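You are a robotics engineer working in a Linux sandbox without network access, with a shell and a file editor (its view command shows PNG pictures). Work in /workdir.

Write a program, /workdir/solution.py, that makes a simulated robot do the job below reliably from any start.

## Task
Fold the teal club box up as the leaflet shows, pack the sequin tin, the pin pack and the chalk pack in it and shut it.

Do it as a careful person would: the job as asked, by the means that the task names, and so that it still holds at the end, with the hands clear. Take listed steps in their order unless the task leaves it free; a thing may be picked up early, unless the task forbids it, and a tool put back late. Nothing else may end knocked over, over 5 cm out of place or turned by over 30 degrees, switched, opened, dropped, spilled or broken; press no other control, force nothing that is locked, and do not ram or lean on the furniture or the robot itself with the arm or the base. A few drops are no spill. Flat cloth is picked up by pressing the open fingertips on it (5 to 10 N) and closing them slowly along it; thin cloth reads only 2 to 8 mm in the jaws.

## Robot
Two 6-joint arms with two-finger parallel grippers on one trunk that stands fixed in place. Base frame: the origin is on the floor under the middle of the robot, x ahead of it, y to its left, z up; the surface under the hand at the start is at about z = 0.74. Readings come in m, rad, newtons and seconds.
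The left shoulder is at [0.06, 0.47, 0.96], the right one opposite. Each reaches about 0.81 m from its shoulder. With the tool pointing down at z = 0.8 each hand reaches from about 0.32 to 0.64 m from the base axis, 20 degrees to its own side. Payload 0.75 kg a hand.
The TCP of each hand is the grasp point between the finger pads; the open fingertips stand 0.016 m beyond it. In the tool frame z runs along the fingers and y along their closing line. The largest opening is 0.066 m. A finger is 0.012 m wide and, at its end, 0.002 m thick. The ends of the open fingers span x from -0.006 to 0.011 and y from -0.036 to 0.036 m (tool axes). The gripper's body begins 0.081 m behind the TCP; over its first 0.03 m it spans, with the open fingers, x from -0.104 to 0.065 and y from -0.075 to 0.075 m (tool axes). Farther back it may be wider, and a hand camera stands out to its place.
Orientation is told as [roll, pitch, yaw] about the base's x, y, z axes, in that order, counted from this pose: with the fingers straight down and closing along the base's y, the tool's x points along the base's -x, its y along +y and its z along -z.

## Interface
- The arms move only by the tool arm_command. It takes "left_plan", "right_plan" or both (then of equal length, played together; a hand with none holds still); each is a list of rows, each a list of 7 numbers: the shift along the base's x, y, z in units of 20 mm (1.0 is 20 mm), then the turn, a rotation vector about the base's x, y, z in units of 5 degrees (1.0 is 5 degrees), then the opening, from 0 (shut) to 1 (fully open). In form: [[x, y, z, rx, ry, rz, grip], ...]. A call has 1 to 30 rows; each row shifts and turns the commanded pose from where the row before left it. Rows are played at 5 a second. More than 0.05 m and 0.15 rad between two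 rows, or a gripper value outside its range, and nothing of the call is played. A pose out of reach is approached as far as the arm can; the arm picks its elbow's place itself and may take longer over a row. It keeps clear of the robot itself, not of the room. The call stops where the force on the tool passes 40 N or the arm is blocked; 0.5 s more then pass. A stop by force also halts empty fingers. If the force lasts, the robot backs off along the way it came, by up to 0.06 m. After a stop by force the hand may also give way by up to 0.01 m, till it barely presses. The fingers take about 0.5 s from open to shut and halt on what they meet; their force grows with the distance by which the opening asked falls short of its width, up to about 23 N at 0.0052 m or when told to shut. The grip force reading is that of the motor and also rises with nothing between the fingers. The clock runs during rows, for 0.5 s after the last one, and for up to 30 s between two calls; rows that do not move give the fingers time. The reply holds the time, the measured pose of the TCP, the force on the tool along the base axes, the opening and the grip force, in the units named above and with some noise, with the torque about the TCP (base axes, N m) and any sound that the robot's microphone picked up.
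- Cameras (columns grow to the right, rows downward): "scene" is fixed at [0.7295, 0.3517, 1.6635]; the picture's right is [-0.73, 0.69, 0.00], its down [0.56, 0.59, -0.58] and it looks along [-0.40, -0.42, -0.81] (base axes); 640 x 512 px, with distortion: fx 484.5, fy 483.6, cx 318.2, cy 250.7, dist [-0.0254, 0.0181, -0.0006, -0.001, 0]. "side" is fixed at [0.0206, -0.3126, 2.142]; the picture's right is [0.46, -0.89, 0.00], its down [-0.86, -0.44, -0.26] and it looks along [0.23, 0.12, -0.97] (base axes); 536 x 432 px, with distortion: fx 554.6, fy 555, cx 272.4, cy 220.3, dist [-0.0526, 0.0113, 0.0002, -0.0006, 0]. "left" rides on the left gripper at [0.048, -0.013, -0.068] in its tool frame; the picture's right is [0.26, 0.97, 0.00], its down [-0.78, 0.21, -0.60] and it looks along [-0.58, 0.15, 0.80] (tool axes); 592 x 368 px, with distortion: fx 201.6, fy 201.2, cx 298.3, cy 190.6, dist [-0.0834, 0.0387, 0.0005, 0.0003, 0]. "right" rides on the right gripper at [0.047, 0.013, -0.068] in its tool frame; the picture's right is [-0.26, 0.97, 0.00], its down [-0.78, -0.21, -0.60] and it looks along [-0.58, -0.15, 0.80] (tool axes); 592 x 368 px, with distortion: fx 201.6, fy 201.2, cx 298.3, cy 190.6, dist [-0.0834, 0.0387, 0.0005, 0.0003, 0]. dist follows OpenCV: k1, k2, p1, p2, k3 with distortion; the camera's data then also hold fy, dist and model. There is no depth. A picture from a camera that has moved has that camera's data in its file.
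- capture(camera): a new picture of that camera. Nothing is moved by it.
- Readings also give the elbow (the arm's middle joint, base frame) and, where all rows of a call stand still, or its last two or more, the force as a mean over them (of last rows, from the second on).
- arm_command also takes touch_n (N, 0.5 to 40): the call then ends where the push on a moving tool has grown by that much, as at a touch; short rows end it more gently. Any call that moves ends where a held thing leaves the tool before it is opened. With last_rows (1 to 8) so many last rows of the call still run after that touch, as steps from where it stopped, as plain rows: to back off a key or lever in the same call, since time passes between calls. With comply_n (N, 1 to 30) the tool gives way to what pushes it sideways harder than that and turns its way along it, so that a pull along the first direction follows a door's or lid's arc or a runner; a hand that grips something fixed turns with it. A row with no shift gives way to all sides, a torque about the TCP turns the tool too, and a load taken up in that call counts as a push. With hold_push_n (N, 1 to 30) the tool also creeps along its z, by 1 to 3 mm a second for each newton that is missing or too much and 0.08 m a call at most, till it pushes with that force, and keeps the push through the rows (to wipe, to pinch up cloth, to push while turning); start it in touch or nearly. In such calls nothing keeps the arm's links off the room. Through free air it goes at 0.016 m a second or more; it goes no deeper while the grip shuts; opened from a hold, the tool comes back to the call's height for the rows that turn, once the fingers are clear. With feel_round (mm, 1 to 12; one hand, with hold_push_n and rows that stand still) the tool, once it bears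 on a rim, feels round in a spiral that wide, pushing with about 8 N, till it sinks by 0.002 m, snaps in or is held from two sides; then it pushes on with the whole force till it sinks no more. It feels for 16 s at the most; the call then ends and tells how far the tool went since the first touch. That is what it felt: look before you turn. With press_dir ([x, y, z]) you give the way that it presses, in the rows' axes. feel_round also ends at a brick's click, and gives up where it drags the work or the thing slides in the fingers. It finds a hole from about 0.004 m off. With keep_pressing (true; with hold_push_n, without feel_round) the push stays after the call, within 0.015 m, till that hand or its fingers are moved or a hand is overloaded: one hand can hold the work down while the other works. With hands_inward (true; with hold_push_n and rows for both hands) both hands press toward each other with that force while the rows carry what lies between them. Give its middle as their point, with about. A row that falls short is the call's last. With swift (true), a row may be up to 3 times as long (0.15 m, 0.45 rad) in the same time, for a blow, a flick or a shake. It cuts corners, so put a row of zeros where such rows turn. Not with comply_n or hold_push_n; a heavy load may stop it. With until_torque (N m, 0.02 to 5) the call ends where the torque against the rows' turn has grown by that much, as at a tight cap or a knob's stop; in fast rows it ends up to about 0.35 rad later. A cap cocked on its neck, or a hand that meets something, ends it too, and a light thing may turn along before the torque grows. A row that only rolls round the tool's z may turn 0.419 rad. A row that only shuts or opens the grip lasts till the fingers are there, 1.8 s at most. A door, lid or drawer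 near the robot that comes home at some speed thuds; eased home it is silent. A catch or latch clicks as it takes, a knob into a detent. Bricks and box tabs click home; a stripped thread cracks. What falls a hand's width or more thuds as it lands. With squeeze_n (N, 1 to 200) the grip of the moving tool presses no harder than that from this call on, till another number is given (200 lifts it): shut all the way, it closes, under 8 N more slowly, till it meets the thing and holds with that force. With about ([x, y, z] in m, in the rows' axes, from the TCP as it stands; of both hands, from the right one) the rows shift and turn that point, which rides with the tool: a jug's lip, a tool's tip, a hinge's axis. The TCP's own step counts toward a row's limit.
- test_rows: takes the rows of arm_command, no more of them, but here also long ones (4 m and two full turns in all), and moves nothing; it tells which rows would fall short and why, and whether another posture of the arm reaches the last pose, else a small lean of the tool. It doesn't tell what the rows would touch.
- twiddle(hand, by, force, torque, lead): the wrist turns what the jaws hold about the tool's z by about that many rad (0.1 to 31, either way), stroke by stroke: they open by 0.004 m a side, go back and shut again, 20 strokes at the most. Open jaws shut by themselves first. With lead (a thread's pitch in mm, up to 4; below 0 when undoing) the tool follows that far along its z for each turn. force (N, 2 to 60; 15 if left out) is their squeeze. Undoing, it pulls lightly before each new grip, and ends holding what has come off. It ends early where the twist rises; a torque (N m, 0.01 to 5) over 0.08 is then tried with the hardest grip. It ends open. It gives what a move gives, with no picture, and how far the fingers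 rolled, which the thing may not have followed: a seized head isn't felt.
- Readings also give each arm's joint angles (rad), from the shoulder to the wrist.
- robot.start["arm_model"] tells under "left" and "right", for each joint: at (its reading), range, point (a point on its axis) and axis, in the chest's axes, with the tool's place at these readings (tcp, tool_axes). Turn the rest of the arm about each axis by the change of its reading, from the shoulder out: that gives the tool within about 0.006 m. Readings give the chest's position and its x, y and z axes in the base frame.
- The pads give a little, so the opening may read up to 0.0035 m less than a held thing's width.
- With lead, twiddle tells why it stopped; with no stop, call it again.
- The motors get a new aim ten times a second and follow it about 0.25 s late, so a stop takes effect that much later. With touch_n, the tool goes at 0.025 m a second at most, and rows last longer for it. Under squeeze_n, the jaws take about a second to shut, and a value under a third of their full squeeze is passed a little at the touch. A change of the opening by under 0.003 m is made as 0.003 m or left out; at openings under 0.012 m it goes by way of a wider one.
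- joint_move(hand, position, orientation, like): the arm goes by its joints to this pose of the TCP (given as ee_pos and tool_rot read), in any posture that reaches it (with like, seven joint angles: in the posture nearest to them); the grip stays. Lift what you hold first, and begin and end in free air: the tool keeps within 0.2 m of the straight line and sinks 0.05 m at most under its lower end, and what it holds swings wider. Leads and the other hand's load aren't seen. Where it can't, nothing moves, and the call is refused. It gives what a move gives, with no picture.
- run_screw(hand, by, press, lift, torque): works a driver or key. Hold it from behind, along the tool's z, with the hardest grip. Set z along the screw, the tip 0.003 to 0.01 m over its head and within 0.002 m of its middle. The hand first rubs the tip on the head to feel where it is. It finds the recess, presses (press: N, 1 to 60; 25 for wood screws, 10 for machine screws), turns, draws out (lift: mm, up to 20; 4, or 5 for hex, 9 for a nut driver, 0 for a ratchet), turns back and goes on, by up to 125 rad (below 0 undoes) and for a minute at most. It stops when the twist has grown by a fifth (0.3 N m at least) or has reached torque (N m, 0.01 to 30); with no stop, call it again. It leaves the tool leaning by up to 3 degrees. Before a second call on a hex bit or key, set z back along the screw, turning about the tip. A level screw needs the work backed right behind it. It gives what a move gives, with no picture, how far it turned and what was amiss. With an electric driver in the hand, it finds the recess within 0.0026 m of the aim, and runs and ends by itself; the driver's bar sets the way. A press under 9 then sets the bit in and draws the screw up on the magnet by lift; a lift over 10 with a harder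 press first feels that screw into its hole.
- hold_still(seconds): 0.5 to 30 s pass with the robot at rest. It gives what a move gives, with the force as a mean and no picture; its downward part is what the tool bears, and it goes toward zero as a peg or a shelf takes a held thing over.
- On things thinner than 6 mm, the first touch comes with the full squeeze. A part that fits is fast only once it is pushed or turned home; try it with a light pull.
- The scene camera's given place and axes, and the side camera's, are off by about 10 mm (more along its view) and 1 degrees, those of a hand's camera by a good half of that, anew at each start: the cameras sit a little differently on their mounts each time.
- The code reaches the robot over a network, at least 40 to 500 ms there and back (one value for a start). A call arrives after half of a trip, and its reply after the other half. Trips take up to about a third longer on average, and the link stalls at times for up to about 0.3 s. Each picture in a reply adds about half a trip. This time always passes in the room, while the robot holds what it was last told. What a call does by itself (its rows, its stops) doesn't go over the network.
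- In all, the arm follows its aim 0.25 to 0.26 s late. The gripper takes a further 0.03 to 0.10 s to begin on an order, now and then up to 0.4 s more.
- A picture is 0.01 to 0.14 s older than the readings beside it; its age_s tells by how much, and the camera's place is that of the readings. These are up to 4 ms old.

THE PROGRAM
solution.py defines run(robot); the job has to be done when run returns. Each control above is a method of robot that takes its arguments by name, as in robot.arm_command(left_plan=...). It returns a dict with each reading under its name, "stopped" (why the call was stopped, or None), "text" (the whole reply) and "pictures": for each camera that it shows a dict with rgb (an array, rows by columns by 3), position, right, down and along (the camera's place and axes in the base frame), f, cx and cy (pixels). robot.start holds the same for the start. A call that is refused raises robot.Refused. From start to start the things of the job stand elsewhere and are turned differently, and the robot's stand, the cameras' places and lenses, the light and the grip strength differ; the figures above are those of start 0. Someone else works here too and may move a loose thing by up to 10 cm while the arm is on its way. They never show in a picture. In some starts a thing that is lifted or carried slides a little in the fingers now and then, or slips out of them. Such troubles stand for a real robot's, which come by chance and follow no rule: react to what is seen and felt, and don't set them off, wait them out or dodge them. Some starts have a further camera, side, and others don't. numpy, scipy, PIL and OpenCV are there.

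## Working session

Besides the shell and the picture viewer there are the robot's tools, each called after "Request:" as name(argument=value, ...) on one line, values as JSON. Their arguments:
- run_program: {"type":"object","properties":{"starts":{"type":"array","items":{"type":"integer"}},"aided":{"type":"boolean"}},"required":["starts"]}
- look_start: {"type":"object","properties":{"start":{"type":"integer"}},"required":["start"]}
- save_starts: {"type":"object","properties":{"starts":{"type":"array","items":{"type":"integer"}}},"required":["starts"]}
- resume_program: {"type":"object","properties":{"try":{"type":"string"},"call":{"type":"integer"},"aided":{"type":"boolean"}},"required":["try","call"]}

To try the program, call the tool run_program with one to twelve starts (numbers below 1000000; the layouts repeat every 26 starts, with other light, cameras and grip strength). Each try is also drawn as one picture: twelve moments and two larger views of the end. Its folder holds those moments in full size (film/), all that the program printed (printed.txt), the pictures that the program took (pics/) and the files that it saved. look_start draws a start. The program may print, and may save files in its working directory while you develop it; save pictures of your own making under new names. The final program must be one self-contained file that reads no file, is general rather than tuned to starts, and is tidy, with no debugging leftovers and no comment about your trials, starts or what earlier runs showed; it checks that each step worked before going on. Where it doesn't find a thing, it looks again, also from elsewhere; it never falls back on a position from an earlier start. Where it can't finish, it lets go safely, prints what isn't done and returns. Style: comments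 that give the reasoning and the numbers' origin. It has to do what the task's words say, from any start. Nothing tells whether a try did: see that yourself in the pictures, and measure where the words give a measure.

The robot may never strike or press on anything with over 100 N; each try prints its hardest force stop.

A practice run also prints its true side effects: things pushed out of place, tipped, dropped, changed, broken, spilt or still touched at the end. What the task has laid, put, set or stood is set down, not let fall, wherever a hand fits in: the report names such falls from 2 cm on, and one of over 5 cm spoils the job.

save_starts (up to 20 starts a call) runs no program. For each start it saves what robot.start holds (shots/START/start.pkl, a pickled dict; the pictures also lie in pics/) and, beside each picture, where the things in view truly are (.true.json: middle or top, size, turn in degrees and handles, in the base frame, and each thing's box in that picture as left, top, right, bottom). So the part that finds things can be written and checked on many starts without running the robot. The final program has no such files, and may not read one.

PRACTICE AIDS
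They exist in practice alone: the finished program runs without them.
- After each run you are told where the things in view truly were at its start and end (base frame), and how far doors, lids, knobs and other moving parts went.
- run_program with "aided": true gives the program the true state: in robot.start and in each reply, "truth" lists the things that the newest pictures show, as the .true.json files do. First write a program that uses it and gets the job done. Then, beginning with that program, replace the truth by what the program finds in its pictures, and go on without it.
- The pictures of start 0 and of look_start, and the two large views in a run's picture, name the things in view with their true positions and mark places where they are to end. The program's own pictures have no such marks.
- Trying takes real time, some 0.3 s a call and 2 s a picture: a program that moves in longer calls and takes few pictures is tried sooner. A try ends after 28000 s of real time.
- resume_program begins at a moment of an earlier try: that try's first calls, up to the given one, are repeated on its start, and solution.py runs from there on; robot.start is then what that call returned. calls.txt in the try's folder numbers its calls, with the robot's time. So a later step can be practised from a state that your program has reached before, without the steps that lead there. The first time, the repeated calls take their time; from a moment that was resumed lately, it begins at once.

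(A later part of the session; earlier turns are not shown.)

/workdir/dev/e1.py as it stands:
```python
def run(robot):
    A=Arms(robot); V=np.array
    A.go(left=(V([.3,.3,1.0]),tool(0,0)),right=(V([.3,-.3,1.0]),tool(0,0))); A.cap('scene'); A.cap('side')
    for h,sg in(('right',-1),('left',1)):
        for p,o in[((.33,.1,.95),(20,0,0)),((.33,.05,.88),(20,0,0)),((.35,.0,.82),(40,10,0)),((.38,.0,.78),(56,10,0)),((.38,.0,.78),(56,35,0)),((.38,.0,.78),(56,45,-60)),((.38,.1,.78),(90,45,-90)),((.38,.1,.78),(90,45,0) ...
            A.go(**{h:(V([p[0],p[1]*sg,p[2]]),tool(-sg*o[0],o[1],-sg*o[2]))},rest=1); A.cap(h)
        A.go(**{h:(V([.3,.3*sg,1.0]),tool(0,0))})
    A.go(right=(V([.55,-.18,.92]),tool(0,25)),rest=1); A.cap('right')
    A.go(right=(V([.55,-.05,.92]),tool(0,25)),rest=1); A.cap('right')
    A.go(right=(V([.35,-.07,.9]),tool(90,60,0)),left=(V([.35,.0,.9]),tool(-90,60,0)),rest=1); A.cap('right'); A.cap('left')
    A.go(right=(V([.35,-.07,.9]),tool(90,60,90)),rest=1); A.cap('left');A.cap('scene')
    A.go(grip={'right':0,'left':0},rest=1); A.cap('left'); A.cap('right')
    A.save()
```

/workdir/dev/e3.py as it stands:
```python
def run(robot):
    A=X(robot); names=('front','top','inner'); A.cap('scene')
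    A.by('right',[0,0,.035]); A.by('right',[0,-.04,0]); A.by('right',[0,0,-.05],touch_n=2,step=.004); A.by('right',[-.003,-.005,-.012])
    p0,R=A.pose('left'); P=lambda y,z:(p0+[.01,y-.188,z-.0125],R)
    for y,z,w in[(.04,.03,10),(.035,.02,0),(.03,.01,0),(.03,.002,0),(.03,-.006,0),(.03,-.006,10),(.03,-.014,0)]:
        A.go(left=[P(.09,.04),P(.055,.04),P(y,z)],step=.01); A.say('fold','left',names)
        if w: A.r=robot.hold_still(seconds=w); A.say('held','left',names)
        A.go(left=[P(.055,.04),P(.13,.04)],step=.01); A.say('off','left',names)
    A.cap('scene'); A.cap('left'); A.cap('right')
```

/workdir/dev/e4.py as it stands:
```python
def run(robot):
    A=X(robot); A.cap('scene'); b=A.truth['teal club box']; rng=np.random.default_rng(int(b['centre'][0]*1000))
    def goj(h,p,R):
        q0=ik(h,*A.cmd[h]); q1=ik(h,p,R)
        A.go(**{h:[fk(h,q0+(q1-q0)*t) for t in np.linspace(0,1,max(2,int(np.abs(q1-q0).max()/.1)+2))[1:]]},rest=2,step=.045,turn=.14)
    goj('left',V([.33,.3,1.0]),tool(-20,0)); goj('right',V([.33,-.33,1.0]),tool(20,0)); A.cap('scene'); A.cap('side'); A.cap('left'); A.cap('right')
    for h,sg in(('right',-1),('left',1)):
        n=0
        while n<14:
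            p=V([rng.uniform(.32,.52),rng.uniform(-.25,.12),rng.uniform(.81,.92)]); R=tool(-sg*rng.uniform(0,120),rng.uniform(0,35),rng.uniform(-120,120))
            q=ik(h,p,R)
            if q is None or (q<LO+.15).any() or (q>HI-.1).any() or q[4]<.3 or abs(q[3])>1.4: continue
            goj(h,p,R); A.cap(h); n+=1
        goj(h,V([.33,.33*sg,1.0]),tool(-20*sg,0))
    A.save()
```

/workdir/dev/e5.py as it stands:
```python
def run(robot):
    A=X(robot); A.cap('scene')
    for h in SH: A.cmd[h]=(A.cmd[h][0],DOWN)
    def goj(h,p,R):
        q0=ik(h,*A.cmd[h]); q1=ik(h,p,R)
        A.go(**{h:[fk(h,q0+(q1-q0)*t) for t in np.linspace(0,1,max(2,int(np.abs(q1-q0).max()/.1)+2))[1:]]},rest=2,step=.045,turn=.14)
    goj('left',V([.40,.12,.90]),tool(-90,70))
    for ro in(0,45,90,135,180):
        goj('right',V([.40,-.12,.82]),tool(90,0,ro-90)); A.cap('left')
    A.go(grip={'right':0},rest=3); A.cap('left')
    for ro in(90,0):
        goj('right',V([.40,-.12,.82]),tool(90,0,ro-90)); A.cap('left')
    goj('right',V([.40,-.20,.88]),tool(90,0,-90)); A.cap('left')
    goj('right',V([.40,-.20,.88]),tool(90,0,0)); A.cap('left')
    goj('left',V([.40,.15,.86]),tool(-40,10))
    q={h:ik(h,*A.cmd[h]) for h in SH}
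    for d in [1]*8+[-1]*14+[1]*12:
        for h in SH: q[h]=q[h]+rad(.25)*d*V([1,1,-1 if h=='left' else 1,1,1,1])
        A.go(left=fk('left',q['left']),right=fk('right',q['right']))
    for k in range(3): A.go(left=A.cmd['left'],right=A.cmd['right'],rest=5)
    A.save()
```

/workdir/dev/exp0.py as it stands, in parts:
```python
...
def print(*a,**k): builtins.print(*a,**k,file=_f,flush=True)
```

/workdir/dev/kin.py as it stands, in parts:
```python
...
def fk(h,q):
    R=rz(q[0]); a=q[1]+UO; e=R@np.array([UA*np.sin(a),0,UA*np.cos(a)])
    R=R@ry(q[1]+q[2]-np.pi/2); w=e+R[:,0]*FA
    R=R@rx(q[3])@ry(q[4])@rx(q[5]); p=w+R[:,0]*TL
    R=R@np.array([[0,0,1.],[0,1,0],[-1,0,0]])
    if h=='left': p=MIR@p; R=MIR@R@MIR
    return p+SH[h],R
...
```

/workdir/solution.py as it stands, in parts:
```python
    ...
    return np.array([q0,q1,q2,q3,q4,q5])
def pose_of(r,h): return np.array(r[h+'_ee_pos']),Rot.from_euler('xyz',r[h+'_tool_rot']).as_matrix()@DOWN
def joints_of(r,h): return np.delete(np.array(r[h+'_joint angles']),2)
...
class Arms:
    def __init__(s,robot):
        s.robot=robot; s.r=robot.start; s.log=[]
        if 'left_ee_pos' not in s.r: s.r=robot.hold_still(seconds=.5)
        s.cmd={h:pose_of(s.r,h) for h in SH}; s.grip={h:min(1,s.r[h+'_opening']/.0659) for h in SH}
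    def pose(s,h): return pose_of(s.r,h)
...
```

View /tmp/m.jpg

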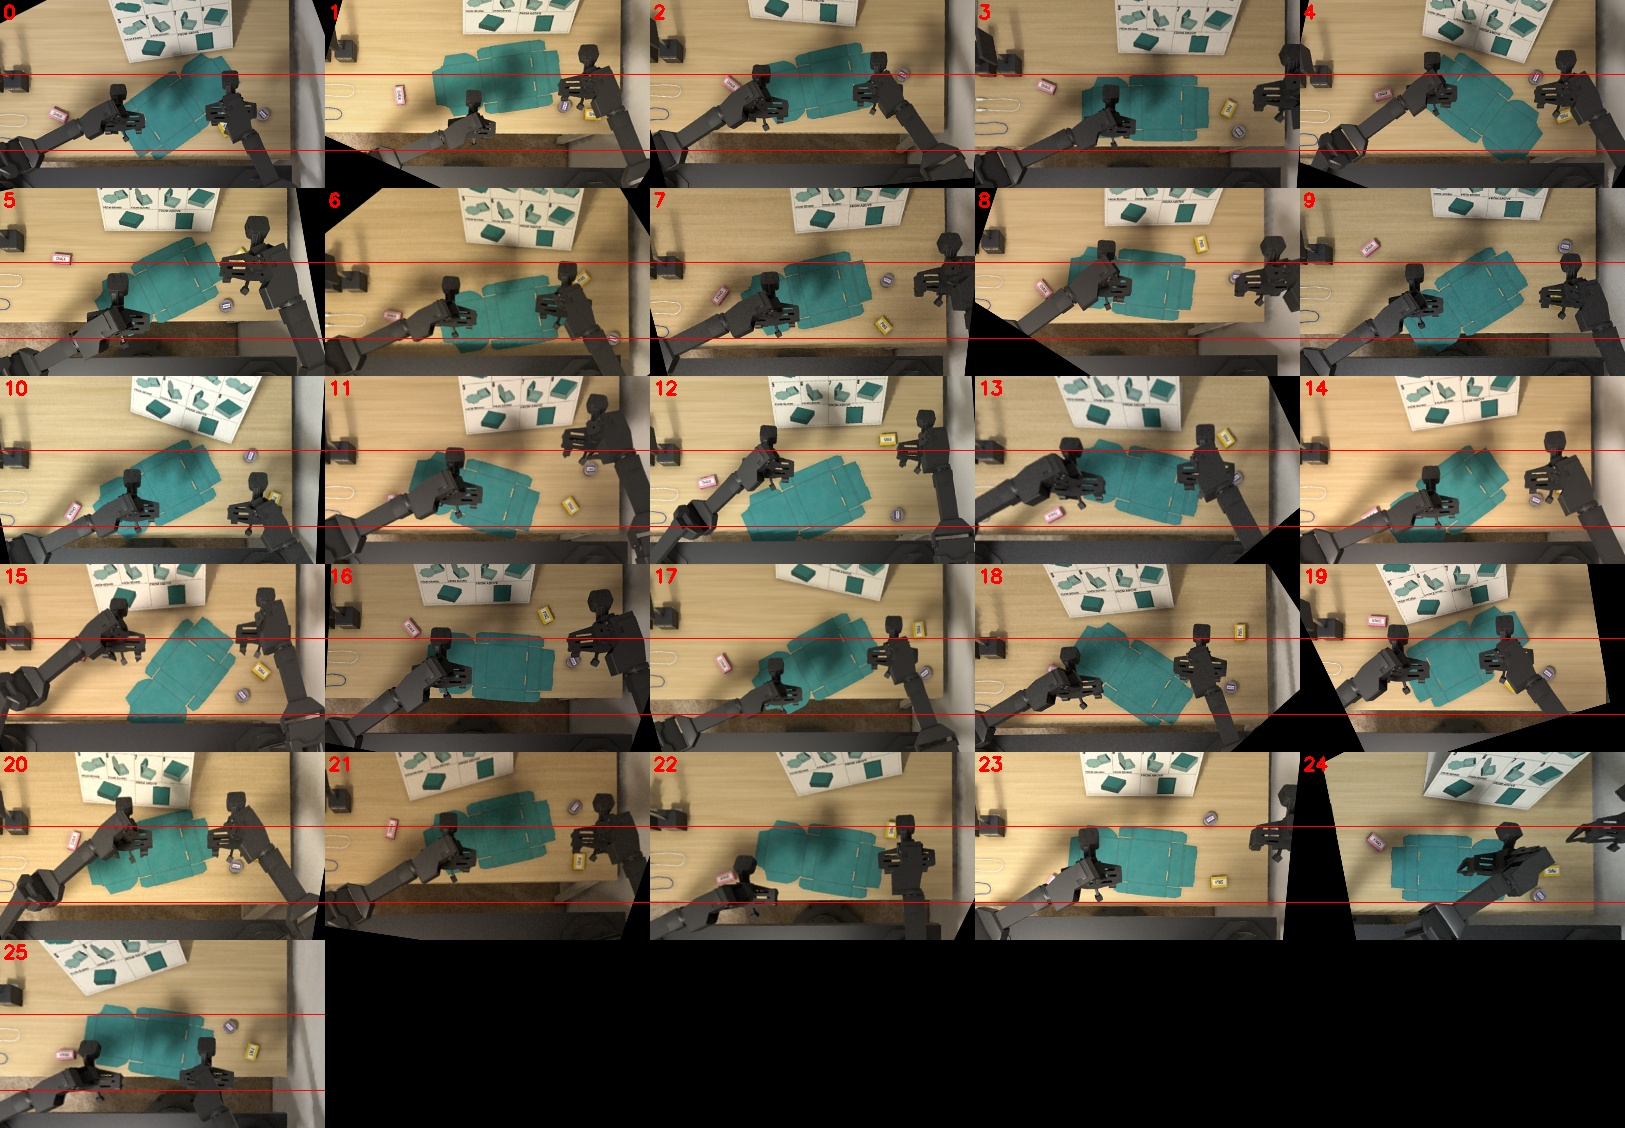

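```bash
cd /workdir/dev; mkdir -p old; mv e1.py e2.py e3.py e4.py e5.py old/
cat > a_kin.py <<'EOF'
import cv2
import numpy as np
from scipy.ndimage import map_coordinates
from scipy.optimize import least_squares
from scipy.spatial.transform import Rotation

rad, deg, norm = np.radians, np.degrees, np.linalg.norm
MM = 1e-3
UP = np.array([0., 0., 1.])
TABLE = 0.74


def vec(*values):
    return np.array(values, float)


def unit(v):
    return v / (norm(v, axis=-1, keepdims=True) + 1e-12)


def spin(rotation_vector):
    return Rotation.from_rotvec(rotation_vector).as_matrix()


def turn_between(first, second):
    """The rotation vector, in base axes, that takes the first orientation to the second."""
    return Rotation.from_matrix(second @ np.swapaxes(first, -1, -2)).as_rotvec()


def about(axis, angle):
    """Rotation matrices about the coordinate axis 0, 1 or 2, for an array of angles."""
    i, j = (axis + 1) % 3, (axis + 2) % 3
    matrix = np.zeros(np.shape(angle) + (3, 3))
    matrix[..., axis, axis] = 1
    matrix[..., i, i] = matrix[..., j, j] = np.cos(angle)
    matrix[..., j, i] = np.sin(angle)
    matrix[..., i, j] = -np.sin(angle)
    return matrix


def steps(first, last, step):
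    """Evenly spaced values from first to last, both included, at most step apart."""
    return np.linspace(first, last, int(np.ceil(np.abs(np.subtract(last, first)).max() / step - 1e-9)) + 1)


def tool_axes(pointing, closing):
    """Tool orientation with the fingers along pointing and the jaws' line nearest to closing."""
    z = unit(np.asarray(pointing, float))
    y = unit(closing - z * (z @ closing))
    return np.column_stack([np.cross(y, z), y, z])


def leaning(heading, tilt):
    """The direction that is tilt degrees off straight down, toward the level direction heading."""
    return unit(heading * vec(1, 1, 0)) * np.sin(rad(tilt)) - UP * np.cos(rad(tilt))


# ---------------------------------------------------------------- the arms

# Link lengths and joint ranges as robot.start["arm_model"] gives them.
UPPER_ARM, ELBOW_OFFSET, FOREARM, TOOL = np.hypot(.3, .06), np.arctan2(.06, .3), .3, .1997
JOINT_LOW = vec(-3.054, -1.815, .035, -3.054, -1.833, -3.054)
JOINT_HIGH = vec(3.054, 1.2217, 3.107, 3.054, 2.199, 3.054)
FLANGE = np.array([[0, 0, 1.], [0, 1, 0], [-1, 0, 0]])
DOWN = np.diag([-1., 1, -1])
FULL_OPENING = .0659
FINGERTIP = vec(.0025, 0, .016)

# The servos: stiffness (N m / rad), the band in which friction holds a joint (rad),
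# and the sag for each N m of the arm's own weight (rad).
STIFFNESS = vec(65, 240, 210, 65, 50, 12)
DEAD_BAND = rad([.22, .66, .33, .12, .1, .33])
SAG = rad([0, .14, .15, .6, .5, 0])

# The gripper as balls (x, y, z, radius; mm, tool axes). A finger's y counts from its pad.
FINGER_BALLS = np.array([[2, 2, 11, 4], [2, 4, 0, 7], [1, 8, -18, 11], [-9, 13, -40, 13], [12, 13, -40, 13],
                         [-13, 15, -60, 16], [16, 15, -58, 17]]) * MM
BODY_BALLS = np.array([[-2, y, -88, 21] for y in (-58, -29, 0, 29, 58)]
                      + [[-5, 0, -117, 31], [0, 0, -160, 32], [0, 0, -200, 30], [53, 0, -84, 22],
                         [-50, 0, -123, 15], [-87, -9, -116, 29], [-87, 9, -116, 29]]) * MM
LINK_SHARES = np.linspace(.15, 1, 7)[:, None]
BALL_RADII = np.r_[FINGER_BALLS[:, 3], FINGER_BALLS[:, 3], BODY_BALLS[:, 3], [.03] * 7, [.04] * 7]
FINGERS = np.arange(len(BALL_RADII)) < 2 * len(FINGER_BALLS)


class Chain:
    """Kinematics of one arm. The left arm is the right one's mirror image. All work on arrays of poses."""

    def __init__(self, name):
        self.name = name
        self.mirror = vec(1, -1 if name == 'left' else 1, 1)
        self.shoulder = vec(.06, -.47, .96) * self.mirror

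    def links(self, q):
        """Elbow, wrist, TCP and tool axes for the joint angles q."""
        q = np.moveaxis(np.asarray(q), -1, 0)
        waist = about(2, q[0])
        elbow = (waist @ about(1, q[1] + ELBOW_OFFSET))[..., 2] * UPPER_ARM
        axes = waist @ about(1, q[1] + q[2] - np.pi / 2)
        wrist = elbow + axes[..., 0] * FOREARM
        axes = axes @ about(0, q[3]) @ about(1, q[4]) @ about(0, q[5]) @ FLANGE
        places = [p * self.mirror + self.shoulder for p in (elbow, wrist, wrist + axes[..., 2] * TOOL)]
        return *places, axes * np.outer(self.mirror, self.mirror)

    def pose(self, q):
        return self.links(q)[2:]

    def point(self, q, on_tool=FINGERTIP):
        place, axes = self.pose(q)
        return place + (axes @ np.asarray(on_tool)[..., None])[..., 0]

    def solve(self, place, axes):
        """Joint angles with the elbow up and the wrist bent down; a pose beyond reach gives a straight elbow."""
        axes = axes * np.outer(self.mirror, self.mirror)
        x, y, z = np.moveaxis((place - self.shoulder) * self.mirror - axes[..., 2] * TOOL, -1, 0)
        span = np.clip(np.sqrt(x * x + y * y + z * z), .02, UPPER_ARM + FOREARM - 1e-9)
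        q0 = np.arctan2(y, x)
        q1 = (np.arctan2(np.hypot(x, y), z) - ELBOW_OFFSET
              - np.arccos((UPPER_ARM ** 2 + span ** 2 - FOREARM ** 2) / (2 * UPPER_ARM * span)))
        q2 = ELBOW_OFFSET + np.arccos((span ** 2 - UPPER_ARM ** 2 - FOREARM ** 2) / (2 * UPPER_ARM * FOREARM))
        m = np.swapaxes(about(2, q0) @ about(1, q1 + q2 - np.pi / 2), -1, -2) @ axes @ FLANGE.T
        return np.stack([q0, q1, q2, np.arctan2(m[..., 1, 0], -m[..., 2, 0]), np.arccos(np.clip(m[..., 0, 0], -1, 1)),
                         np.arctan2(m[..., 0, 1], m[..., 0, 2])], -1)

    def torques(self, q, force, on_tool=FINGERTIP):
        """Joint torques with which a point of the tool pushes with that force."""
        here = self.point(q, on_tool)
        return np.stack([np.sum((self.point(q + nudge, on_tool) - here) * force, -1) / 1e-6
                         for nudge in np.eye(6) * 1e-6], -1)

    def sag(self, q):
        """How far the joints hang below their aim; the masses are 0.8, 0.7 and 0.9 kg for the three links."""
        def energy(angles):
            elbow, wrist, _, axes = self.links(angles)
            return 9.81 * ((.8 * .7 + .7 * .45) * elbow + (.7 * .55 + .9) * wrist + .9 * .11 * axes[..., 2])[..., 2]
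        return SAG * np.stack([(energy(q) - energy(q + nudge)) / 1e-6 for nudge in np.eye(6) * 1e-6], -1)

    def balls(self, q, opening):
        """Centres of the balls that stand for the arm, in the order of BALL_RADII."""
        elbow, wrist, place, axes = (a[..., None, :] if a.ndim == np.ndim(q) else a for a in self.links(q))
        finger = FINGER_BALLS[:, :3] + np.asarray(opening)[..., None, None] * vec(0, .5, 0)
        hand = [place + part @ np.swapaxes(axes, -1, -2) for part in (finger, finger * vec(1, -1, 1), BODY_BALLS[:, :3])]
        return np.concatenate(hand + [wrist + LINK_SHARES * (elbow - wrist),
                                      elbow + LINK_SHARES * (self.shoulder - elbow)], -2)


def joint_room(q):
    """The least room (rad) to a joint's limit, to the straight elbow or to the straight wrist, where control is poor."""
    low = np.maximum(JOINT_LOW, [-9, -9, ELBOW_OFFSET + .17, -2.2, .15, -9])
    high = np.minimum(JOINT_HIGH, [9, 9, 9, 2.2, 9, 9])
    return np.minimum(q - low, high - q).min()
EOF
cat > c_box.py <<'EOF'


# ---------------------------------------------------------------- the box

CARD = 3 * MM
CREASE_STOP = 140


def mirrored(outline):
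    return [(-x, y) for x, y in outline[::-1]]


def symmetric(half):
    return half + mirrored(half)


# The flat blank in mm, measured from pictures: x to its right, y toward the lid, the origin in the base's middle.
# Each panel has its parent, a point on its crease, the direction away from the crease, and its outline.
PANELS = {
    'base': (None, (0, 0), (0, 1), symmetric([(86.5, -81.6), (86.5, 81.6)])),
    'front': ('base', (0, -81.6), (0, -1), symmetric([(85, -129.6), (85, -81.6)])),
    'top': ('front', (0, -129.6), (0, -1), symmetric([(83, -136.4), (83, -129.6)])),
    'inner': ('top', (0, -136.4), (0, -1), symmetric([(30, -182.5), (32, -185), (63, -185), (65, -182.5),
                                                      (81.5, -182.5), (81.5, -136.4)])),
    'back': ('base', (0, 81.6), (0, 1), symmetric([(85, 81.6), (85, 129.6)])),
    'lid': ('back', (0, 129.6), (0, 1), symmetric([(82, 129.6), (82, 282.5)])),
    'flap': ('lid', (0, 282.5), (0, 1), symmetric([(77, 282.5), (65, 322)])),
    'right side': ('base', (86.5, 0), (1, 0), [(86.5, -78.3), (134.5, -78.3), (134.5, 78.3), (86.5, 78.3)]),
    'right front ear': ('right side', (88.5, -78.3), (0, -1),
                        [(88.5, -78.3), (88.5, -137), (122.5, -137), (133, -118), (133, -78.3)]),
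    'right back ear': ('right side', (88.5, 78.3), (0, 1),
                       [(88.5, 78.3), (133, 78.3), (133, 113), (122.5, 132), (88.5, 132)]),
    'right wing': ('lid', (82, 0), (1, 0),
                   [(82, 132.5), (91, 140), (101, 150), (112, 162), (121, 177), (121, 261), (82, 276.5)]),
}
PANELS.update({name.replace('right', 'left'): (parent.replace('right', 'left'), (-crease[0], crease[1]),
                                               (-away[0], away[1]), mirrored(outline))
               for name, (parent, crease, away, outline) in PANELS.items() if 'right' in name})
OUTLINES = {name: np.array(panel[3]) * MM for name, panel in PANELS.items()}


class Box:
    """Where the box is (x, y of the base's middle, yaw in degrees) and how far each crease is folded (degrees)."""

    def __init__(self, state):
        self.state = {name: 0. for name in PANELS} | state
        self.axes = about(2, rad(self.state['yaw']))
        self.middle = vec(self.state['x'], self.state['y'], TABLE + CARD / 2)
        self.frames = {'base': (self.axes, self.middle)}

    def changed(self, changes):
        return Box(self.state | changes)

    def frame(self, name):
        """Rotation and shift that take a panel from its place in the flat blank to the base frame."""
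        if name not in self.frames:
            parent, crease, away, _ = PANELS[name]
            axes, shift = self.frame(parent)
            fold = about(1, -away[0] * rad(self.state[name])) if away[0] else about(0, away[1] * rad(self.state[name]))
            crease = vec(*crease, 0) * MM
            self.frames[name] = axes @ fold, shift + axes @ (crease - fold @ crease)
        return self.frames[name]

    def at(self, name, x, y, z=0):
        """The point of a panel at x, y of the flat blank, z off the card's middle toward its inner face (mm)."""
        axes, shift = self.frame(name)
        return shift + axes @ vec(x, y, z) * MM

    def away(self, name):
        return self.frame(name)[0] @ vec(*PANELS[name][2], 0)

    def inward(self, name):
        return self.frame(name)[0][:, 2]

    def corners(self, name):
        axes, shift = self.frame(name)
        return OUTLINES[name] @ axes[:, :2].T + shift

    def distance(self, points, without=()):
        """Distance from the points to the nearest panel, each taken as the rectangle round it."""
        least = np.inf
        for name in PANELS.keys() - set(without):
            axes, shift = self.frame(name)
            local = (points - shift) @ axes
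            inside = np.clip(local, [*OUTLINES[name].min(0), -CARD / 2], [*OUTLINES[name].max(0), CARD / 2])
            least = np.minimum(least, norm(local - inside, axis=-1))
        return least
EOF
python3 - <<'EOF'
import sys; sys.path.insert(0,'/workdir/dev')
import kin
exec(open('/workdir/dev/a_kin.py').read()+open('/workdir/dev/c_box.py').read())
rng=np.random.default_rng(0)
for h in('left','right'):
    c=Chain(h); q=rad([40,30,80,20,50,30])+rng.normal(size=(4,6))*.2
    p,R=c.pose(q); print(abs(p[1]-kin.fk(h,q[1])[0]).max(),abs(R[1]-kin.fk(h,q[1])[1]).max(),abs(c.solve(p,R)-q).max(),c.balls(q,.03).shape,c.balls(q[0],.03).shape,c.balls(q,np.ones(4)*.03).shape,len(BALL_RADII))
    print(deg(c.sag(q[0])),c.torques(q[0],vec(0,0,-10)))
b=Box({'x':0,'y':0,'yaw':0,'right side':90,'left side':90,'right front ear':90,'left back ear':90,'front':90,'top':90,'inner':90,'back':90,'lid':90,'flap':90,'left wing':90})
for n in('right side','right front ear','left back ear','inner','flap','left wing'): print(n,((b.corners(n)-[0,0,.74])*1000).round(1).tolist())
EOF
```

```text
0.0 0.0 8.881784197001252e-16 (4, 40, 3) (40, 3) (4, 40, 3) 40
[ 0.          1.10745819  0.56415985 -0.13144447  0.14724415  0.        ] [ 0.          5.43472112  3.47651992 -0.50319264  0.63552411 -0.01099044]
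0.0 0.0 6.661338147750939e-16 (4, 40, 3) (40, 3) (4, 40, 3) 40
[ 0.          1.20233205  0.63267037 -0.06566637  0.25769429  0.        ] [ 0.          6.14286198  4.08039566 -0.25841133  1.12712629 -0.01050671]
right side [[86.5, -78.3, 1.5], [86.5, -78.3, 49.5], [86.5, 78.3, 49.5], [86.5, 78.3, 1.5]]
right front ear [[86.5, -78.3, 3.5], [27.8, -78.3, 3.5], [27.8, -78.3, 37.5], [46.8, -78.3, 48.0], [86.5, -78.3, 48.0]]
left back ear [[-32.8, 78.3, 3.5], [-32.8, 78.3, 37.5], [-51.8, 78.3, 48.0], [-86.5, 78.3, 48.0], [-86.5, 78.3, 3.5]]
inner [[30.0, -74.8, 3.4], [32.0, -74.8, 0.9], [63.0, -74.8, 0.9], [65.0, -74.8, 3.4], [81.5, -74.8, 3.4], [81.5, -74.8, 49.5], [-81.5, -74.8, 49.5], [-81.5, -74.8, 3.4], [-65.0, -74.8, 3.4], [-63.0, -74.8, 0.9], [-32.0, -74.8, 0.9], [-30.0, -74.8, 3.4]]
flap [[77.0, -71.3, 49.5], [65.0, -71.3, 10.0], [-65.0, -71.3, 10.0], [-77.0, -71.3, 49.5]]
left wing [[-82.0, -65.3, 49.5], [-82.0, -49.8, 10.5], [-82.0, 34.2, 10.5], [-82.0, 49.2, 19.5], [-82.0, 61.2, 30.5], [-82.0, 71.2, 40.5], [-82.0, 78.7, 49.5]]
```

```bash
cd /workdir/dev; cat > b_rig.py <<'EOF'


class Trouble(Exception):
    """A step could not be done; the text tells which."""


class Path:
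    """What one arm does row by row: its true joint angles, the torques it exerts there, and the jaws' opening."""

    def __init__(self, q, opening, torque=0.):
        self.q = np.atleast_2d(q)
        self.opening = np.broadcast_to(opening, len(self.q))
        self.torque = np.broadcast_to(torque, self.q.shape)

    def __len__(self):
        return len(self.q)

    def __add__(self, other):
        return Path(np.r_[self.q, other.q], np.r_[self.opening, other.opening], np.r_[self.torque, other.torque])

    def __getitem__(self, rows):
        return Path(self.q[rows], self.opening[rows], self.torque[rows])

    def held(self, rows):
        """The same with its last row kept up for so many more."""
        return self[np.minimum(np.arange(len(self) + rows), len(self) - 1)]


def pad(finger, opening):
    """The tip of the finger on the tool's +y (1) or -y side (-1), or the point between the tips (0)."""
    return FINGERTIP + np.multiply.outer(opening, vec(0, finger / 2, 0))


class Arm(Chain):
    """One arm with what is known of its errors. Its q is the true posture; its aim is in the readings' terms."""

    def __init__(self, name, reading):
        super().__init__(name)
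        self.zero = np.zeros(6)       # true joint angles less the readings
        self.mount = np.zeros(6)      # the hand camera's true place and turn less the given ones, in tool axes
        self.read(reading)
        self.aim = self.read_place, DOWN
        self.aim_doubt = vec(1, 0)    # how much of the next miss is put down to the aim's place and to its turn
        self.goal = Path(self.q, FULL_OPENING)
        self.heading = np.zeros(6)    # the way each joint last went, against its friction
        self.trim = np.zeros(6)

    def read(self, reading):
        self.read_place = vec(*reading[self.name + '_ee_pos'])
        self.read_axes = Rotation.from_euler('xyz', reading[self.name + '_tool_rot']).as_matrix() @ DOWN
        self.opening = reading[self.name + '_opening']
        self.force = vec(*reading[self.name + '_force'])

    @property
    def q(self):
        return self.solve(self.read_place, self.read_axes) + self.zero

    def trace(self, points, axes, opening, force=np.zeros(3), finger=0):
        """The path on which a fingertip passes the points and pushes there with that force."""
        points = np.atleast_2d(points)
        axes = np.broadcast_to(axes, (len(points), 3, 3))
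        tip = pad(finger, opening)
        q = self.solve(points - (axes @ tip[..., None])[..., 0], axes)
        return Path(q, opening, self.torques(q, force, tip))

    def rows(self, path):
        """The rows of arm_command for a path. Each joint is aimed past its goal by its sag, its friction and the
        twist that the wanted torque takes."""
        aims, last = [], self.goal.q[-1] + self.goal.torque[-1] / STIFFNESS
        for q, torque in zip(path.q, path.torque):
            wanted = q + torque / STIFFNESS
            self.heading = np.clip(self.heading + (wanted - last) / rad(.08), -1, 1)
            aims.append(wanted + self.heading * DEAD_BAND)
            last = wanted
        places, axes = self.pose(aims - self.zero - self.sag(path.q) + self.trim)
        places, axes = np.r_[[self.aim[0]], places], np.r_[[self.aim[1]], axes]
        self.aim, self.goal = (places[-1], axes[-1]), path[-1:]
        return np.c_[np.diff(places, axis=0) / .02, deg(turn_between(axes[:-1], axes[1:])) / 5,
                     np.clip(path.opening / FULL_OPENING, 0, 1)]

    def learn_aim(self):
        """The true aim is not told at the start or after a stop. A miss in free air shows how far off ours is."""
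        (place, axes), (goal, goal_axes) = self.pose(self.q), self.pose(self.goal.q[-1])
        self.aim = (self.aim[0] + self.aim_doubt[0] * (place - goal),
                    spin(self.aim_doubt[1] * turn_between(goal_axes, axes)) @ self.aim[1])
        self.aim_doubt = np.maximum(self.aim_doubt / (1 + self.aim_doubt), .08)


class Rig:
    """Both arms."""

    def __init__(self, robot):
        self.robot = robot
        self.reply = robot.start
        self.arms = {name: Arm(name, robot.start) for name in ('left', 'right')}

    def other(self, arm):
        return self.arms['left' if arm.name == 'right' else 'right']

    def take(self, reply):
        self.reply = reply
        for arm in self.arms.values():
            arm.read(reply)

    def play(self, paths, **options):
        """Plays the arms' paths together and tells whether they ran to their end."""
        length = max(map(len, paths.values()))
        plans = {arm: arm.rows(path.held(length - len(path))) for arm, path in paths.items()}
        # A row may go 0.05 m and 0.15 rad, which is 2.5 and 1.72 in its units; longer ones are split.
        parts = np.ceil(np.max([np.maximum(norm(p[:, :3], axis=1) / 2.45, norm(p[:, 3:6], axis=1) / 1.68)
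                                for p in plans.values()] + [np.ones(length)], axis=0)).astype(int)
        plans = {arm: np.repeat(np.c_[p[:, :6] / parts[:, None], p[:, 6]], parts, axis=0) for arm, p in plans.items()}
        for first in range(0, parts.sum(), 30):
            self.take(self.robot.arm_command(**{arm.name + '_plan': plan[first:first + 30].tolist()
                                                for arm, plan in plans.items()}, **options))
            if self.reply['stopped'] or 'out of reach' in self.reply['text']:
                log('STOP', self.reply['stopped'], odd(self.reply))
                for arm in self.arms.values():
                    arm.aim, arm.aim_doubt = (arm.read_place, arm.read_axes), vec(1, 1)
                    arm.goal = Path(arm.q, arm.goal.opening)
                return False
        return True

    def settle(self, arm, within=.6 * MM, tries=3):
        """Brings an arm that is in free air onto its goal."""
        for _ in range(tries):
            miss = arm.goal.q[-1] - arm.q
            if norm(arm.point(arm.goal.q[-1]) - arm.point(arm.q)) < within:
                break
            # A joint that has to turn back must cross its dead band first.
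            back = (np.abs(miss) > rad(.06)) & (miss * arm.heading < 0)
            arm.heading = np.where(back, np.sign(miss), arm.heading)
            arm.trim = arm.trim + np.where(back, -.3, .8) * miss
            self.play({arm: arm.goal})


def swing(first, last, opening, pace=1.):
    """The path straight through joint space; at pace 1 a row turns no joint by more than 0.09 rad, the wrist's roll by
    0.14 rad."""
    rows = np.ceil((np.abs(last - first) / vec(.08, .08, .09, .14, .12, .14)).max() / pace) + 1
    share = np.arange(1, rows + 1)[:, None] / rows
    return Path(first + (last - first) * share, opening)
EOF
cat > x_dbg.py <<'EOF'
import builtins, pickle, time
_f = open('out.txt', 'w')
np.set_printoptions(precision=1, suppress=True, linewidth=220)
def log(*a, **k): builtins.print(*[round(x, 1) if isinstance(x, float) else x for x in a], **k, file=_f, flush=True)
def odd(r): return [l[:200] for l in r['text'].split('\n') if not l.startswith(('left_', 'right_', 'chest', 'time', 'left joints', 'right joints'))] or ''
NAMES = {n: n for n in PANELS if n != 'base'} | {'front': 'front wall', 'top': 'wall top', 'inner': 'inner wall', 'back': 'back wall', 'flap': 'lid flap', 'left wing': 'left lid wing', 'right wing': 'right lid wing'}
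TRUTH = {}
def truth(r):
    TRUTH.update({t['name'].replace('teal club box ', ''): t for t in r.get('truth') or []}); return TRUTH
def true_box(r):
    T = truth(r); b = T['teal club box']; now = {t['name'].replace('teal club box ', '') for t in r.get('truth') or []}
    st = {n: T[m]['now'] for n, m in NAMES.items() if m in T} | {'x': b['centre'][0], 'y': b['centre'][1], 'yaw': b['yaw']}
    use = [n for n in NAMES if NAMES[n] in now and PANELS[n][0] == 'base']
    if use:
        def res(x):
            B = Box(st | dict(zip(('x', 'y', 'yaw'), x)))
            return np.concatenate([(B.at(n, *PANELS[n][1]) - T[NAMES[n]]['pivot'])[:2] for n in use] + [x[:2] - b['centre'][:2], [(x[2] - b['yaw']) * .001]])
        st |= dict(zip(('x', 'y', 'yaw'), least_squares(res, [st['x'], st['y'], st['yaw']], x_scale=[.001, .001, 1]).x))
    return Box(st)
def say(rig, tag, arm, names=(), finger=0):
    T = truth(rig.reply); B = true_box(rig.reply); g = arm.goal; tip = pad(finger, g.opening[-1]); loc = lambda p: (p - B.middle) @ B.axes * 1000 + [0, 0, 1.5]
    log(tag, 't', rig.reply['time_s'], 'tip', loc(arm.point(arm.q, pad(finger, arm.opening))), 'goal', loc(arm.point(g.q[-1], tip)), 'F', arm.force @ B.axes, 'op', arm.opening * 1000,
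        [round(B.state[n], 1) for n in names], 'box', round(B.state['x'] * 1000, 1), round(B.state['y'] * 1000, 1), round(B.state['yaw'], 1), T['teal club box']['tilt'], odd(rig.reply))
EOF
cat > t1.py <<'EOF'
def run(robot):
    rig=Rig(robot); L,R=rig.arms['left'],rig.arms['right']; truth(robot.start)
    L.zero=rad([.1,-.1,.1,-1.3,1.1,3.8]); R.zero=rad([-1.1,-.3,.3,3,-.1,-.5])
    for a in (L,R): a.goal=Path(a.q,FULL_OPENING)
    def go(a,q,op):
        a.trim=np.zeros(6); rig.play({a:swing(a.goal.q[-1],q,op)}); e=(a.point(a.q)-a.point(q))*1000; dq=deg(a.q-q)*10; a.learn_aim(); log(a.name,'miss',e,'dq x10',dq)
    def at(a,p,ax,op,f=0): return a.trace(p,ax,op,finger=f).q[0]
    X,Y=vec(1,0,0),vec(0,1,0)
    go(L,at(L,vec(.36,.25,.92),tool_axes(-UP,Y),0),0.); go(R,at(R,vec(.36,-.33,.92),tool_axes(-UP,Y),0),0.)
    rig.take(robot.capture(camera='scene')|{k:v for k,v in rig.reply.items() if k!='truth'}); truth(rig.reply)
    D=[]
    for a,p0 in((R,vec(.42,-.36,.74)),(L,vec(.42,.24,.74))):
        for hd,tl,cl,op,f in((X,0,Y,0.,0),(X,20,Y,0.,0),(-X,20,Y,0.,0),(Y*a.mirror,20,Y,.04,-a.mirror[1])):
            ax=tool_axes(leaning(hd,tl),cl); go(a,at(a,p0+UP*.03,ax,op,f),op)
            rig.play({a:a.trace(steps(p0+UP*.03,p0+UP*.006,.006),ax,op,finger=f)}); e=lambda:(a.point(a.q,pad(f,a.opening))-p0)*1000
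            log(' low',e()); rig.settle(a); log(' settled',e())
            for F in [(0,0,-3),(0,0,-10)]+([(0,0,-20),(7,0,-20),(-7,0,-20),(0,7,-20),(0,-7,-20),(0,0,-10)] if tl==0 else []):
                rig.play({a:a.trace([p0]*3,ax,op,vec(*F),f)}); log('  press',F,e(),a.force,odd(rig.reply))
                D.append((a.name,a.aim,rig.reply,F))
            rig.play({a:a.trace(steps(p0,p0+UP*.03,.01),ax,op,finger=f)})
        go(a,at(a,p0+UP*.15,tool_axes(-UP,Y),0),0.)
    pickle.dump(D,open('log.pkl','wb'))
EOF
cat a_kin.py b_rig.py c_box.py x_dbg.py t1.py > ../solution.py
```

```text
(no output)
```

Request:
run_program(starts=[23], aided=true)

```text
start 23: the program ran to its end; ended at 110 s after 76 calls; force stops 0; side effects: none; picture: runs/013_start23/film.png
truly, at the start (base frame, m): teal club box middle [0.392, -0.147, 0.741], turned -6.0 degrees; sequin tin middle [0.557, -0.383, 0.75], turned -59.0 degrees; teal club box inside top [0.392, -0.145, 0.743], turned -6.0 degrees; pin pack middle [0.311, -0.419, 0.75], turned -86.0 degrees; chalk pack middle [0.303, 0.243, 0.749], turned -34.0 degrees; teal club box left lid wing middle [0.313, 0.071, 0.741], turned to 0.0 degrees (shut 90.0, open 0.0); teal club box left back ear middle [0.293, -0.031, 0.741], turned to 0.0 degrees (shut 90.0, open 0.0); teal club box lid middle [0.413, 0.058, 0.741], turned to 0.0 degrees (shut 90.0, open 0.0); teal club box back wall middle [0.403, -0.042, 0.741], turned to -0.0 degrees (shut 90.0, open 0.0); teal club box inner wall middle [0.376, -0.306, 0.741], turned to 0.0 degrees (shut 90.0, open 0.0); teal club box left side middle [0.282, -0.136, 0.741], turned to 0.0 degrees (shut 90.0, open 0.0); teal club box lid flap middle [0.423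, 0.154, 0.741], turned to 0.0 degrees (shut 90.0, open 0.0); teal club box wall top middle [0.378, -0.28, 0.741], turned to -0.0 degrees (shut 90.0, open 0.0); teal club box front wall middle [0.381, -0.252, 0.741], turned to -0.0 degrees (shut 90.0, open 0.0); teal club box right front ear middle [0.491, -0.265, 0.741], turned to -0.0 degrees (shut 90.0, open 0.0); teal club box right lid wing middle [0.513, 0.051, 0.741], turned to 0.0 degrees (shut 90.0, open 0.0)
truly, at the end (base frame, m): teal club box middle [0.392, -0.147, 0.741], turned -6.0 degrees; sequin tin middle [0.557, -0.383, 0.75], turned -59.0 degrees; teal club box inside top [0.392, -0.145, 0.743], turned -6.0 degrees; pin pack middle [0.311, -0.419, 0.75], turned -86.0 degrees; chalk pack middle [0.303, 0.243, 0.749], turned -34.0 degrees; teal club box lid flap middle [0.423, 0.154, 0.741], turned to 0.0 degrees (shut 90.0, open 0.0); teal club box inner wall middle [0.376, -0.306, 0.741], turned to 0.0 degrees (shut 90.0, open 0.0); teal club box wall top middle [0.378, -0.28, 0.741], turned to -0.0 degrees (shut 90.0, open 0.0); teal club box right front ear middle [0.491, -0.265, 0.741], turned to -0.0 degrees (shut 90.0, open 0.0); teal club box front wall middle [0.381, -0.252, 0.741], turned to -0.0 degrees (shut 90.0, open 0.0); teal club box lid middle [0.413, 0.058, 0.741], turned to 0.0 degrees (shut 90.0, open 0.0); teal club box left front ear middle [0.271, -0.243, 0.741], turned to -0.0 degrees (shut 90.0, open 0.0); teal club box left lid wing middle [0.313, 0.071, 0.741], turned to 0.0 degrees (shut 90.0, open 0.0); teal club box right lid wing middle [0.513, 0.051, 0.741], turned to 0.0 degrees (shut 90.0, open 0.0); teal club box right side middle [0.502, -0.158, 0.741], turned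 to 0.0 degrees (shut 90.0, open 0.0); white lead middle [0.38, 0.503, 0.743]
truly, parts that move: teal club box left lid wing turns from 90 (shut) to 0 (open) degrees: 0 at the start, 0 to 0 on the way, 0 at the end; teal club box left back ear turns from 90 (shut) to 0 (open) degrees: 0 at the start, 0 to 0 on the way, 0 at the end; teal club box lid turns from 90 (shut) to 0 (open) degrees: 0 at the start, 0 to 0 on the way, 0 at the end; teal club box back wall turns from 90 (shut) to 0 (open) degrees: -0 at the start, -0 to -0 on the way, -0 at the end; teal club box inner wall turns from 90 (shut) to 0 (open) degrees: 0 at the start, 0 to 0 on the way, 0 at the end; teal club box left side turns from 90 (shut) to 0 (open) degrees: 0 at the start, 0 to 0 on the way, 0 at the end; teal club box lid flap turns from 90 (shut) to 0 (open) degrees: 0 at the start, 0 to 0 on the way, 0 at the end; teal club box wall top turns from 90 (shut) to 0 (open) degrees: -0 at the start, -0 to -0 on the way, -0 at the end
```

```bash
cd /workdir; cat $(ls -d runs/* | tail -1)/out.txt
```

```text
left miss [ 1.  -0.9 11.8] dq x10 [  1.2  -5.9 -16.2  -1.9  21.8   1. ]
right miss [1.4 0.8 5.8] dq x10 [  0.1  -0.7 -11.2   0.3  13.2  -3.2]
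right miss [ 0.3 -0.1  0.6] dq x10 [ 0.  -0.8 -0.3 -0.9  0.6 -1.9]
 low [-1.1 -1.5  5.4]
 settled [-0.2 -0.4  5.7]
  press (0, 0, -3) [-1.   0.1  0.3] [-1.9 -0.2 10.9] 
  press (0, 0, -10) [-0.9  0.1  0.2] [-0.7 -0.9 18.7] 
  press (0, 0, -20) [-0.9  0.   0.1] [-0.3  0.6 26.8] 
  press (7, 0, -20) [-0.8 -0.1  0.1] [-10.8   0.   18.7] 
  press (-7, 0, -20) [-1.1  0.3  0.3] [12.8  1.2 20. ] 
  press (0, 7, -20) [-0.8  0.3  0.3] [-0.9 -9.9 14.1] 
  press (0, -7, -20) [-1.1 -0.   0.1] [ 3.6  9.1 23.3] 
  press (0, 0, -10) [-1.   0.2  0.3] [-0.9 -1.9  6.8] 
right miss [ 0.4 -0.9  0.9] dq x10 [-0.8 -1.4 -0.5 -1.   2.4  1.5]
 low [-1.4 -0.1  5.3]
 settled [0.3 0.1 6.2]
  press (0, 0, -3) [0.7 0.2 2.7] [-5.4 -0.2 16. ] 
  press (0, 0, -10) [0.6 0.3 2.7] [-2.6 -0.3 18.7] 
right miss [-2.5  0.  -1.2] dq x10 [ 2.3 -1.9  6.6 -2.2 -4.8  2.6]
 low [-2.5 -0.3  5.5]
 settled [ 0.1 -0.1  5.5]
  press (0, 0, -3) [1.1 0.  2. ] [-1.6 -1.3 11.5] 
  press (0, 0, -10) [ 1.2 -0.1  1.9] [-1.2  0.5 19.7] 
right miss [0.1 0.1 0.9] dq x10 [ 1.7 -0.8 -2.3 -6.7  2.9  6.7]
 low [-1.2  0.3  5.4]
 settled [ 0.1 -0.2  5.8]
  press (0, 0, -3) [ 1.2 -0.2  1.1] [-0.9 -0.8 10.5] 
  press (0, 0, -10) [ 1.3 -0.3  0.9] [-0.7  0.5 18.7] 
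right miss [-0.7 -0.9 -1.1] dq x10 [-2.4  0.6  1.4  2.7 -0.  -1.4]
left miss [-3.9  1.  -1.6] dq x10 [ 1.3 -2.8  9.6  0.8 -5.9 -1. ]
 low [-0.8  0.7  5.3]
 settled [ 1.5 -0.6  6.1]
  press (0, 0, -3) [0.4 0.2 0.5] [ 0.3  1.7 10.6] 
  press (0, 0, -10) [0.5 0.3 0.3] [-2.1 -0.1 15.5] 
  press (0, 0, -20) [0.5 0.2 0.2] [ 0.9  1.  25.6] 
  press (7, 0, -20) [0.7 0.5 0.3] [-11.3   0.9  19.4] 
  press (-7, 0, -20) [0.3 0.1 0.2] [12.6 -1.3 23.9] 
  press (0, 7, -20) [0.4 0.6 0.3] [ 0.9 -8.8 14.7] 
  press (0, -7, -20) [ 0.5 -0.   0.4] [-2.1 10.6 19. ] 
  press (0, 0, -10) [0.4 0.3 0.6] [-1.2  2.   6.8] 
left miss [1.7 0.3 0.5] dq x10 [-2.2  0.3 -1.8  2.  -0.4 -3.1]
 low [0.4 0.9 6.1]
 settled [0.3 0.2 6. ]
  press (0, 0, -3) [ 0.5 -0.3  2.9] [-5.6  2.4 16.9] 
  press (0, 0, -10) [ 0.4 -0.3  2.8] [ 0.2  0.1 18.3] 
left miss [-1.4  0.2 -0.1] dq x10 [ 0.3 -1.4  3.4  0.7 -1.2 -3.8]
 low [-0.9  0.3  5.5]
 settled [0.7 0.5 6.1]
  press (0, 0, -3) [0.7 0.6 2.2] [-1.   2.1 10.7] 
  press (0, 0, -10) [0.8 0.6 2.1] [ 0.   1.  17.7] 
left miss [ 1.1 -0.  -0.2] dq x10 [-0.1  1.3 -2.1 -2.  -0.2 -4.6]
 low [ 0.8 -0.3  6.4]
 settled [0.3 0.3 5.5]
  press (0, 0, -3) [-0.1  0.   1.3] [-3.6  4.5 12.9] 
  press (0, 0, -10) [-0.1  0.1  1.1] [-2.7  2.9 17.5] 
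left miss [ 0.5  1.1 -2. ] dq x10 [-1.9  0.   4.2  0.8 -6.  -1.7]
```

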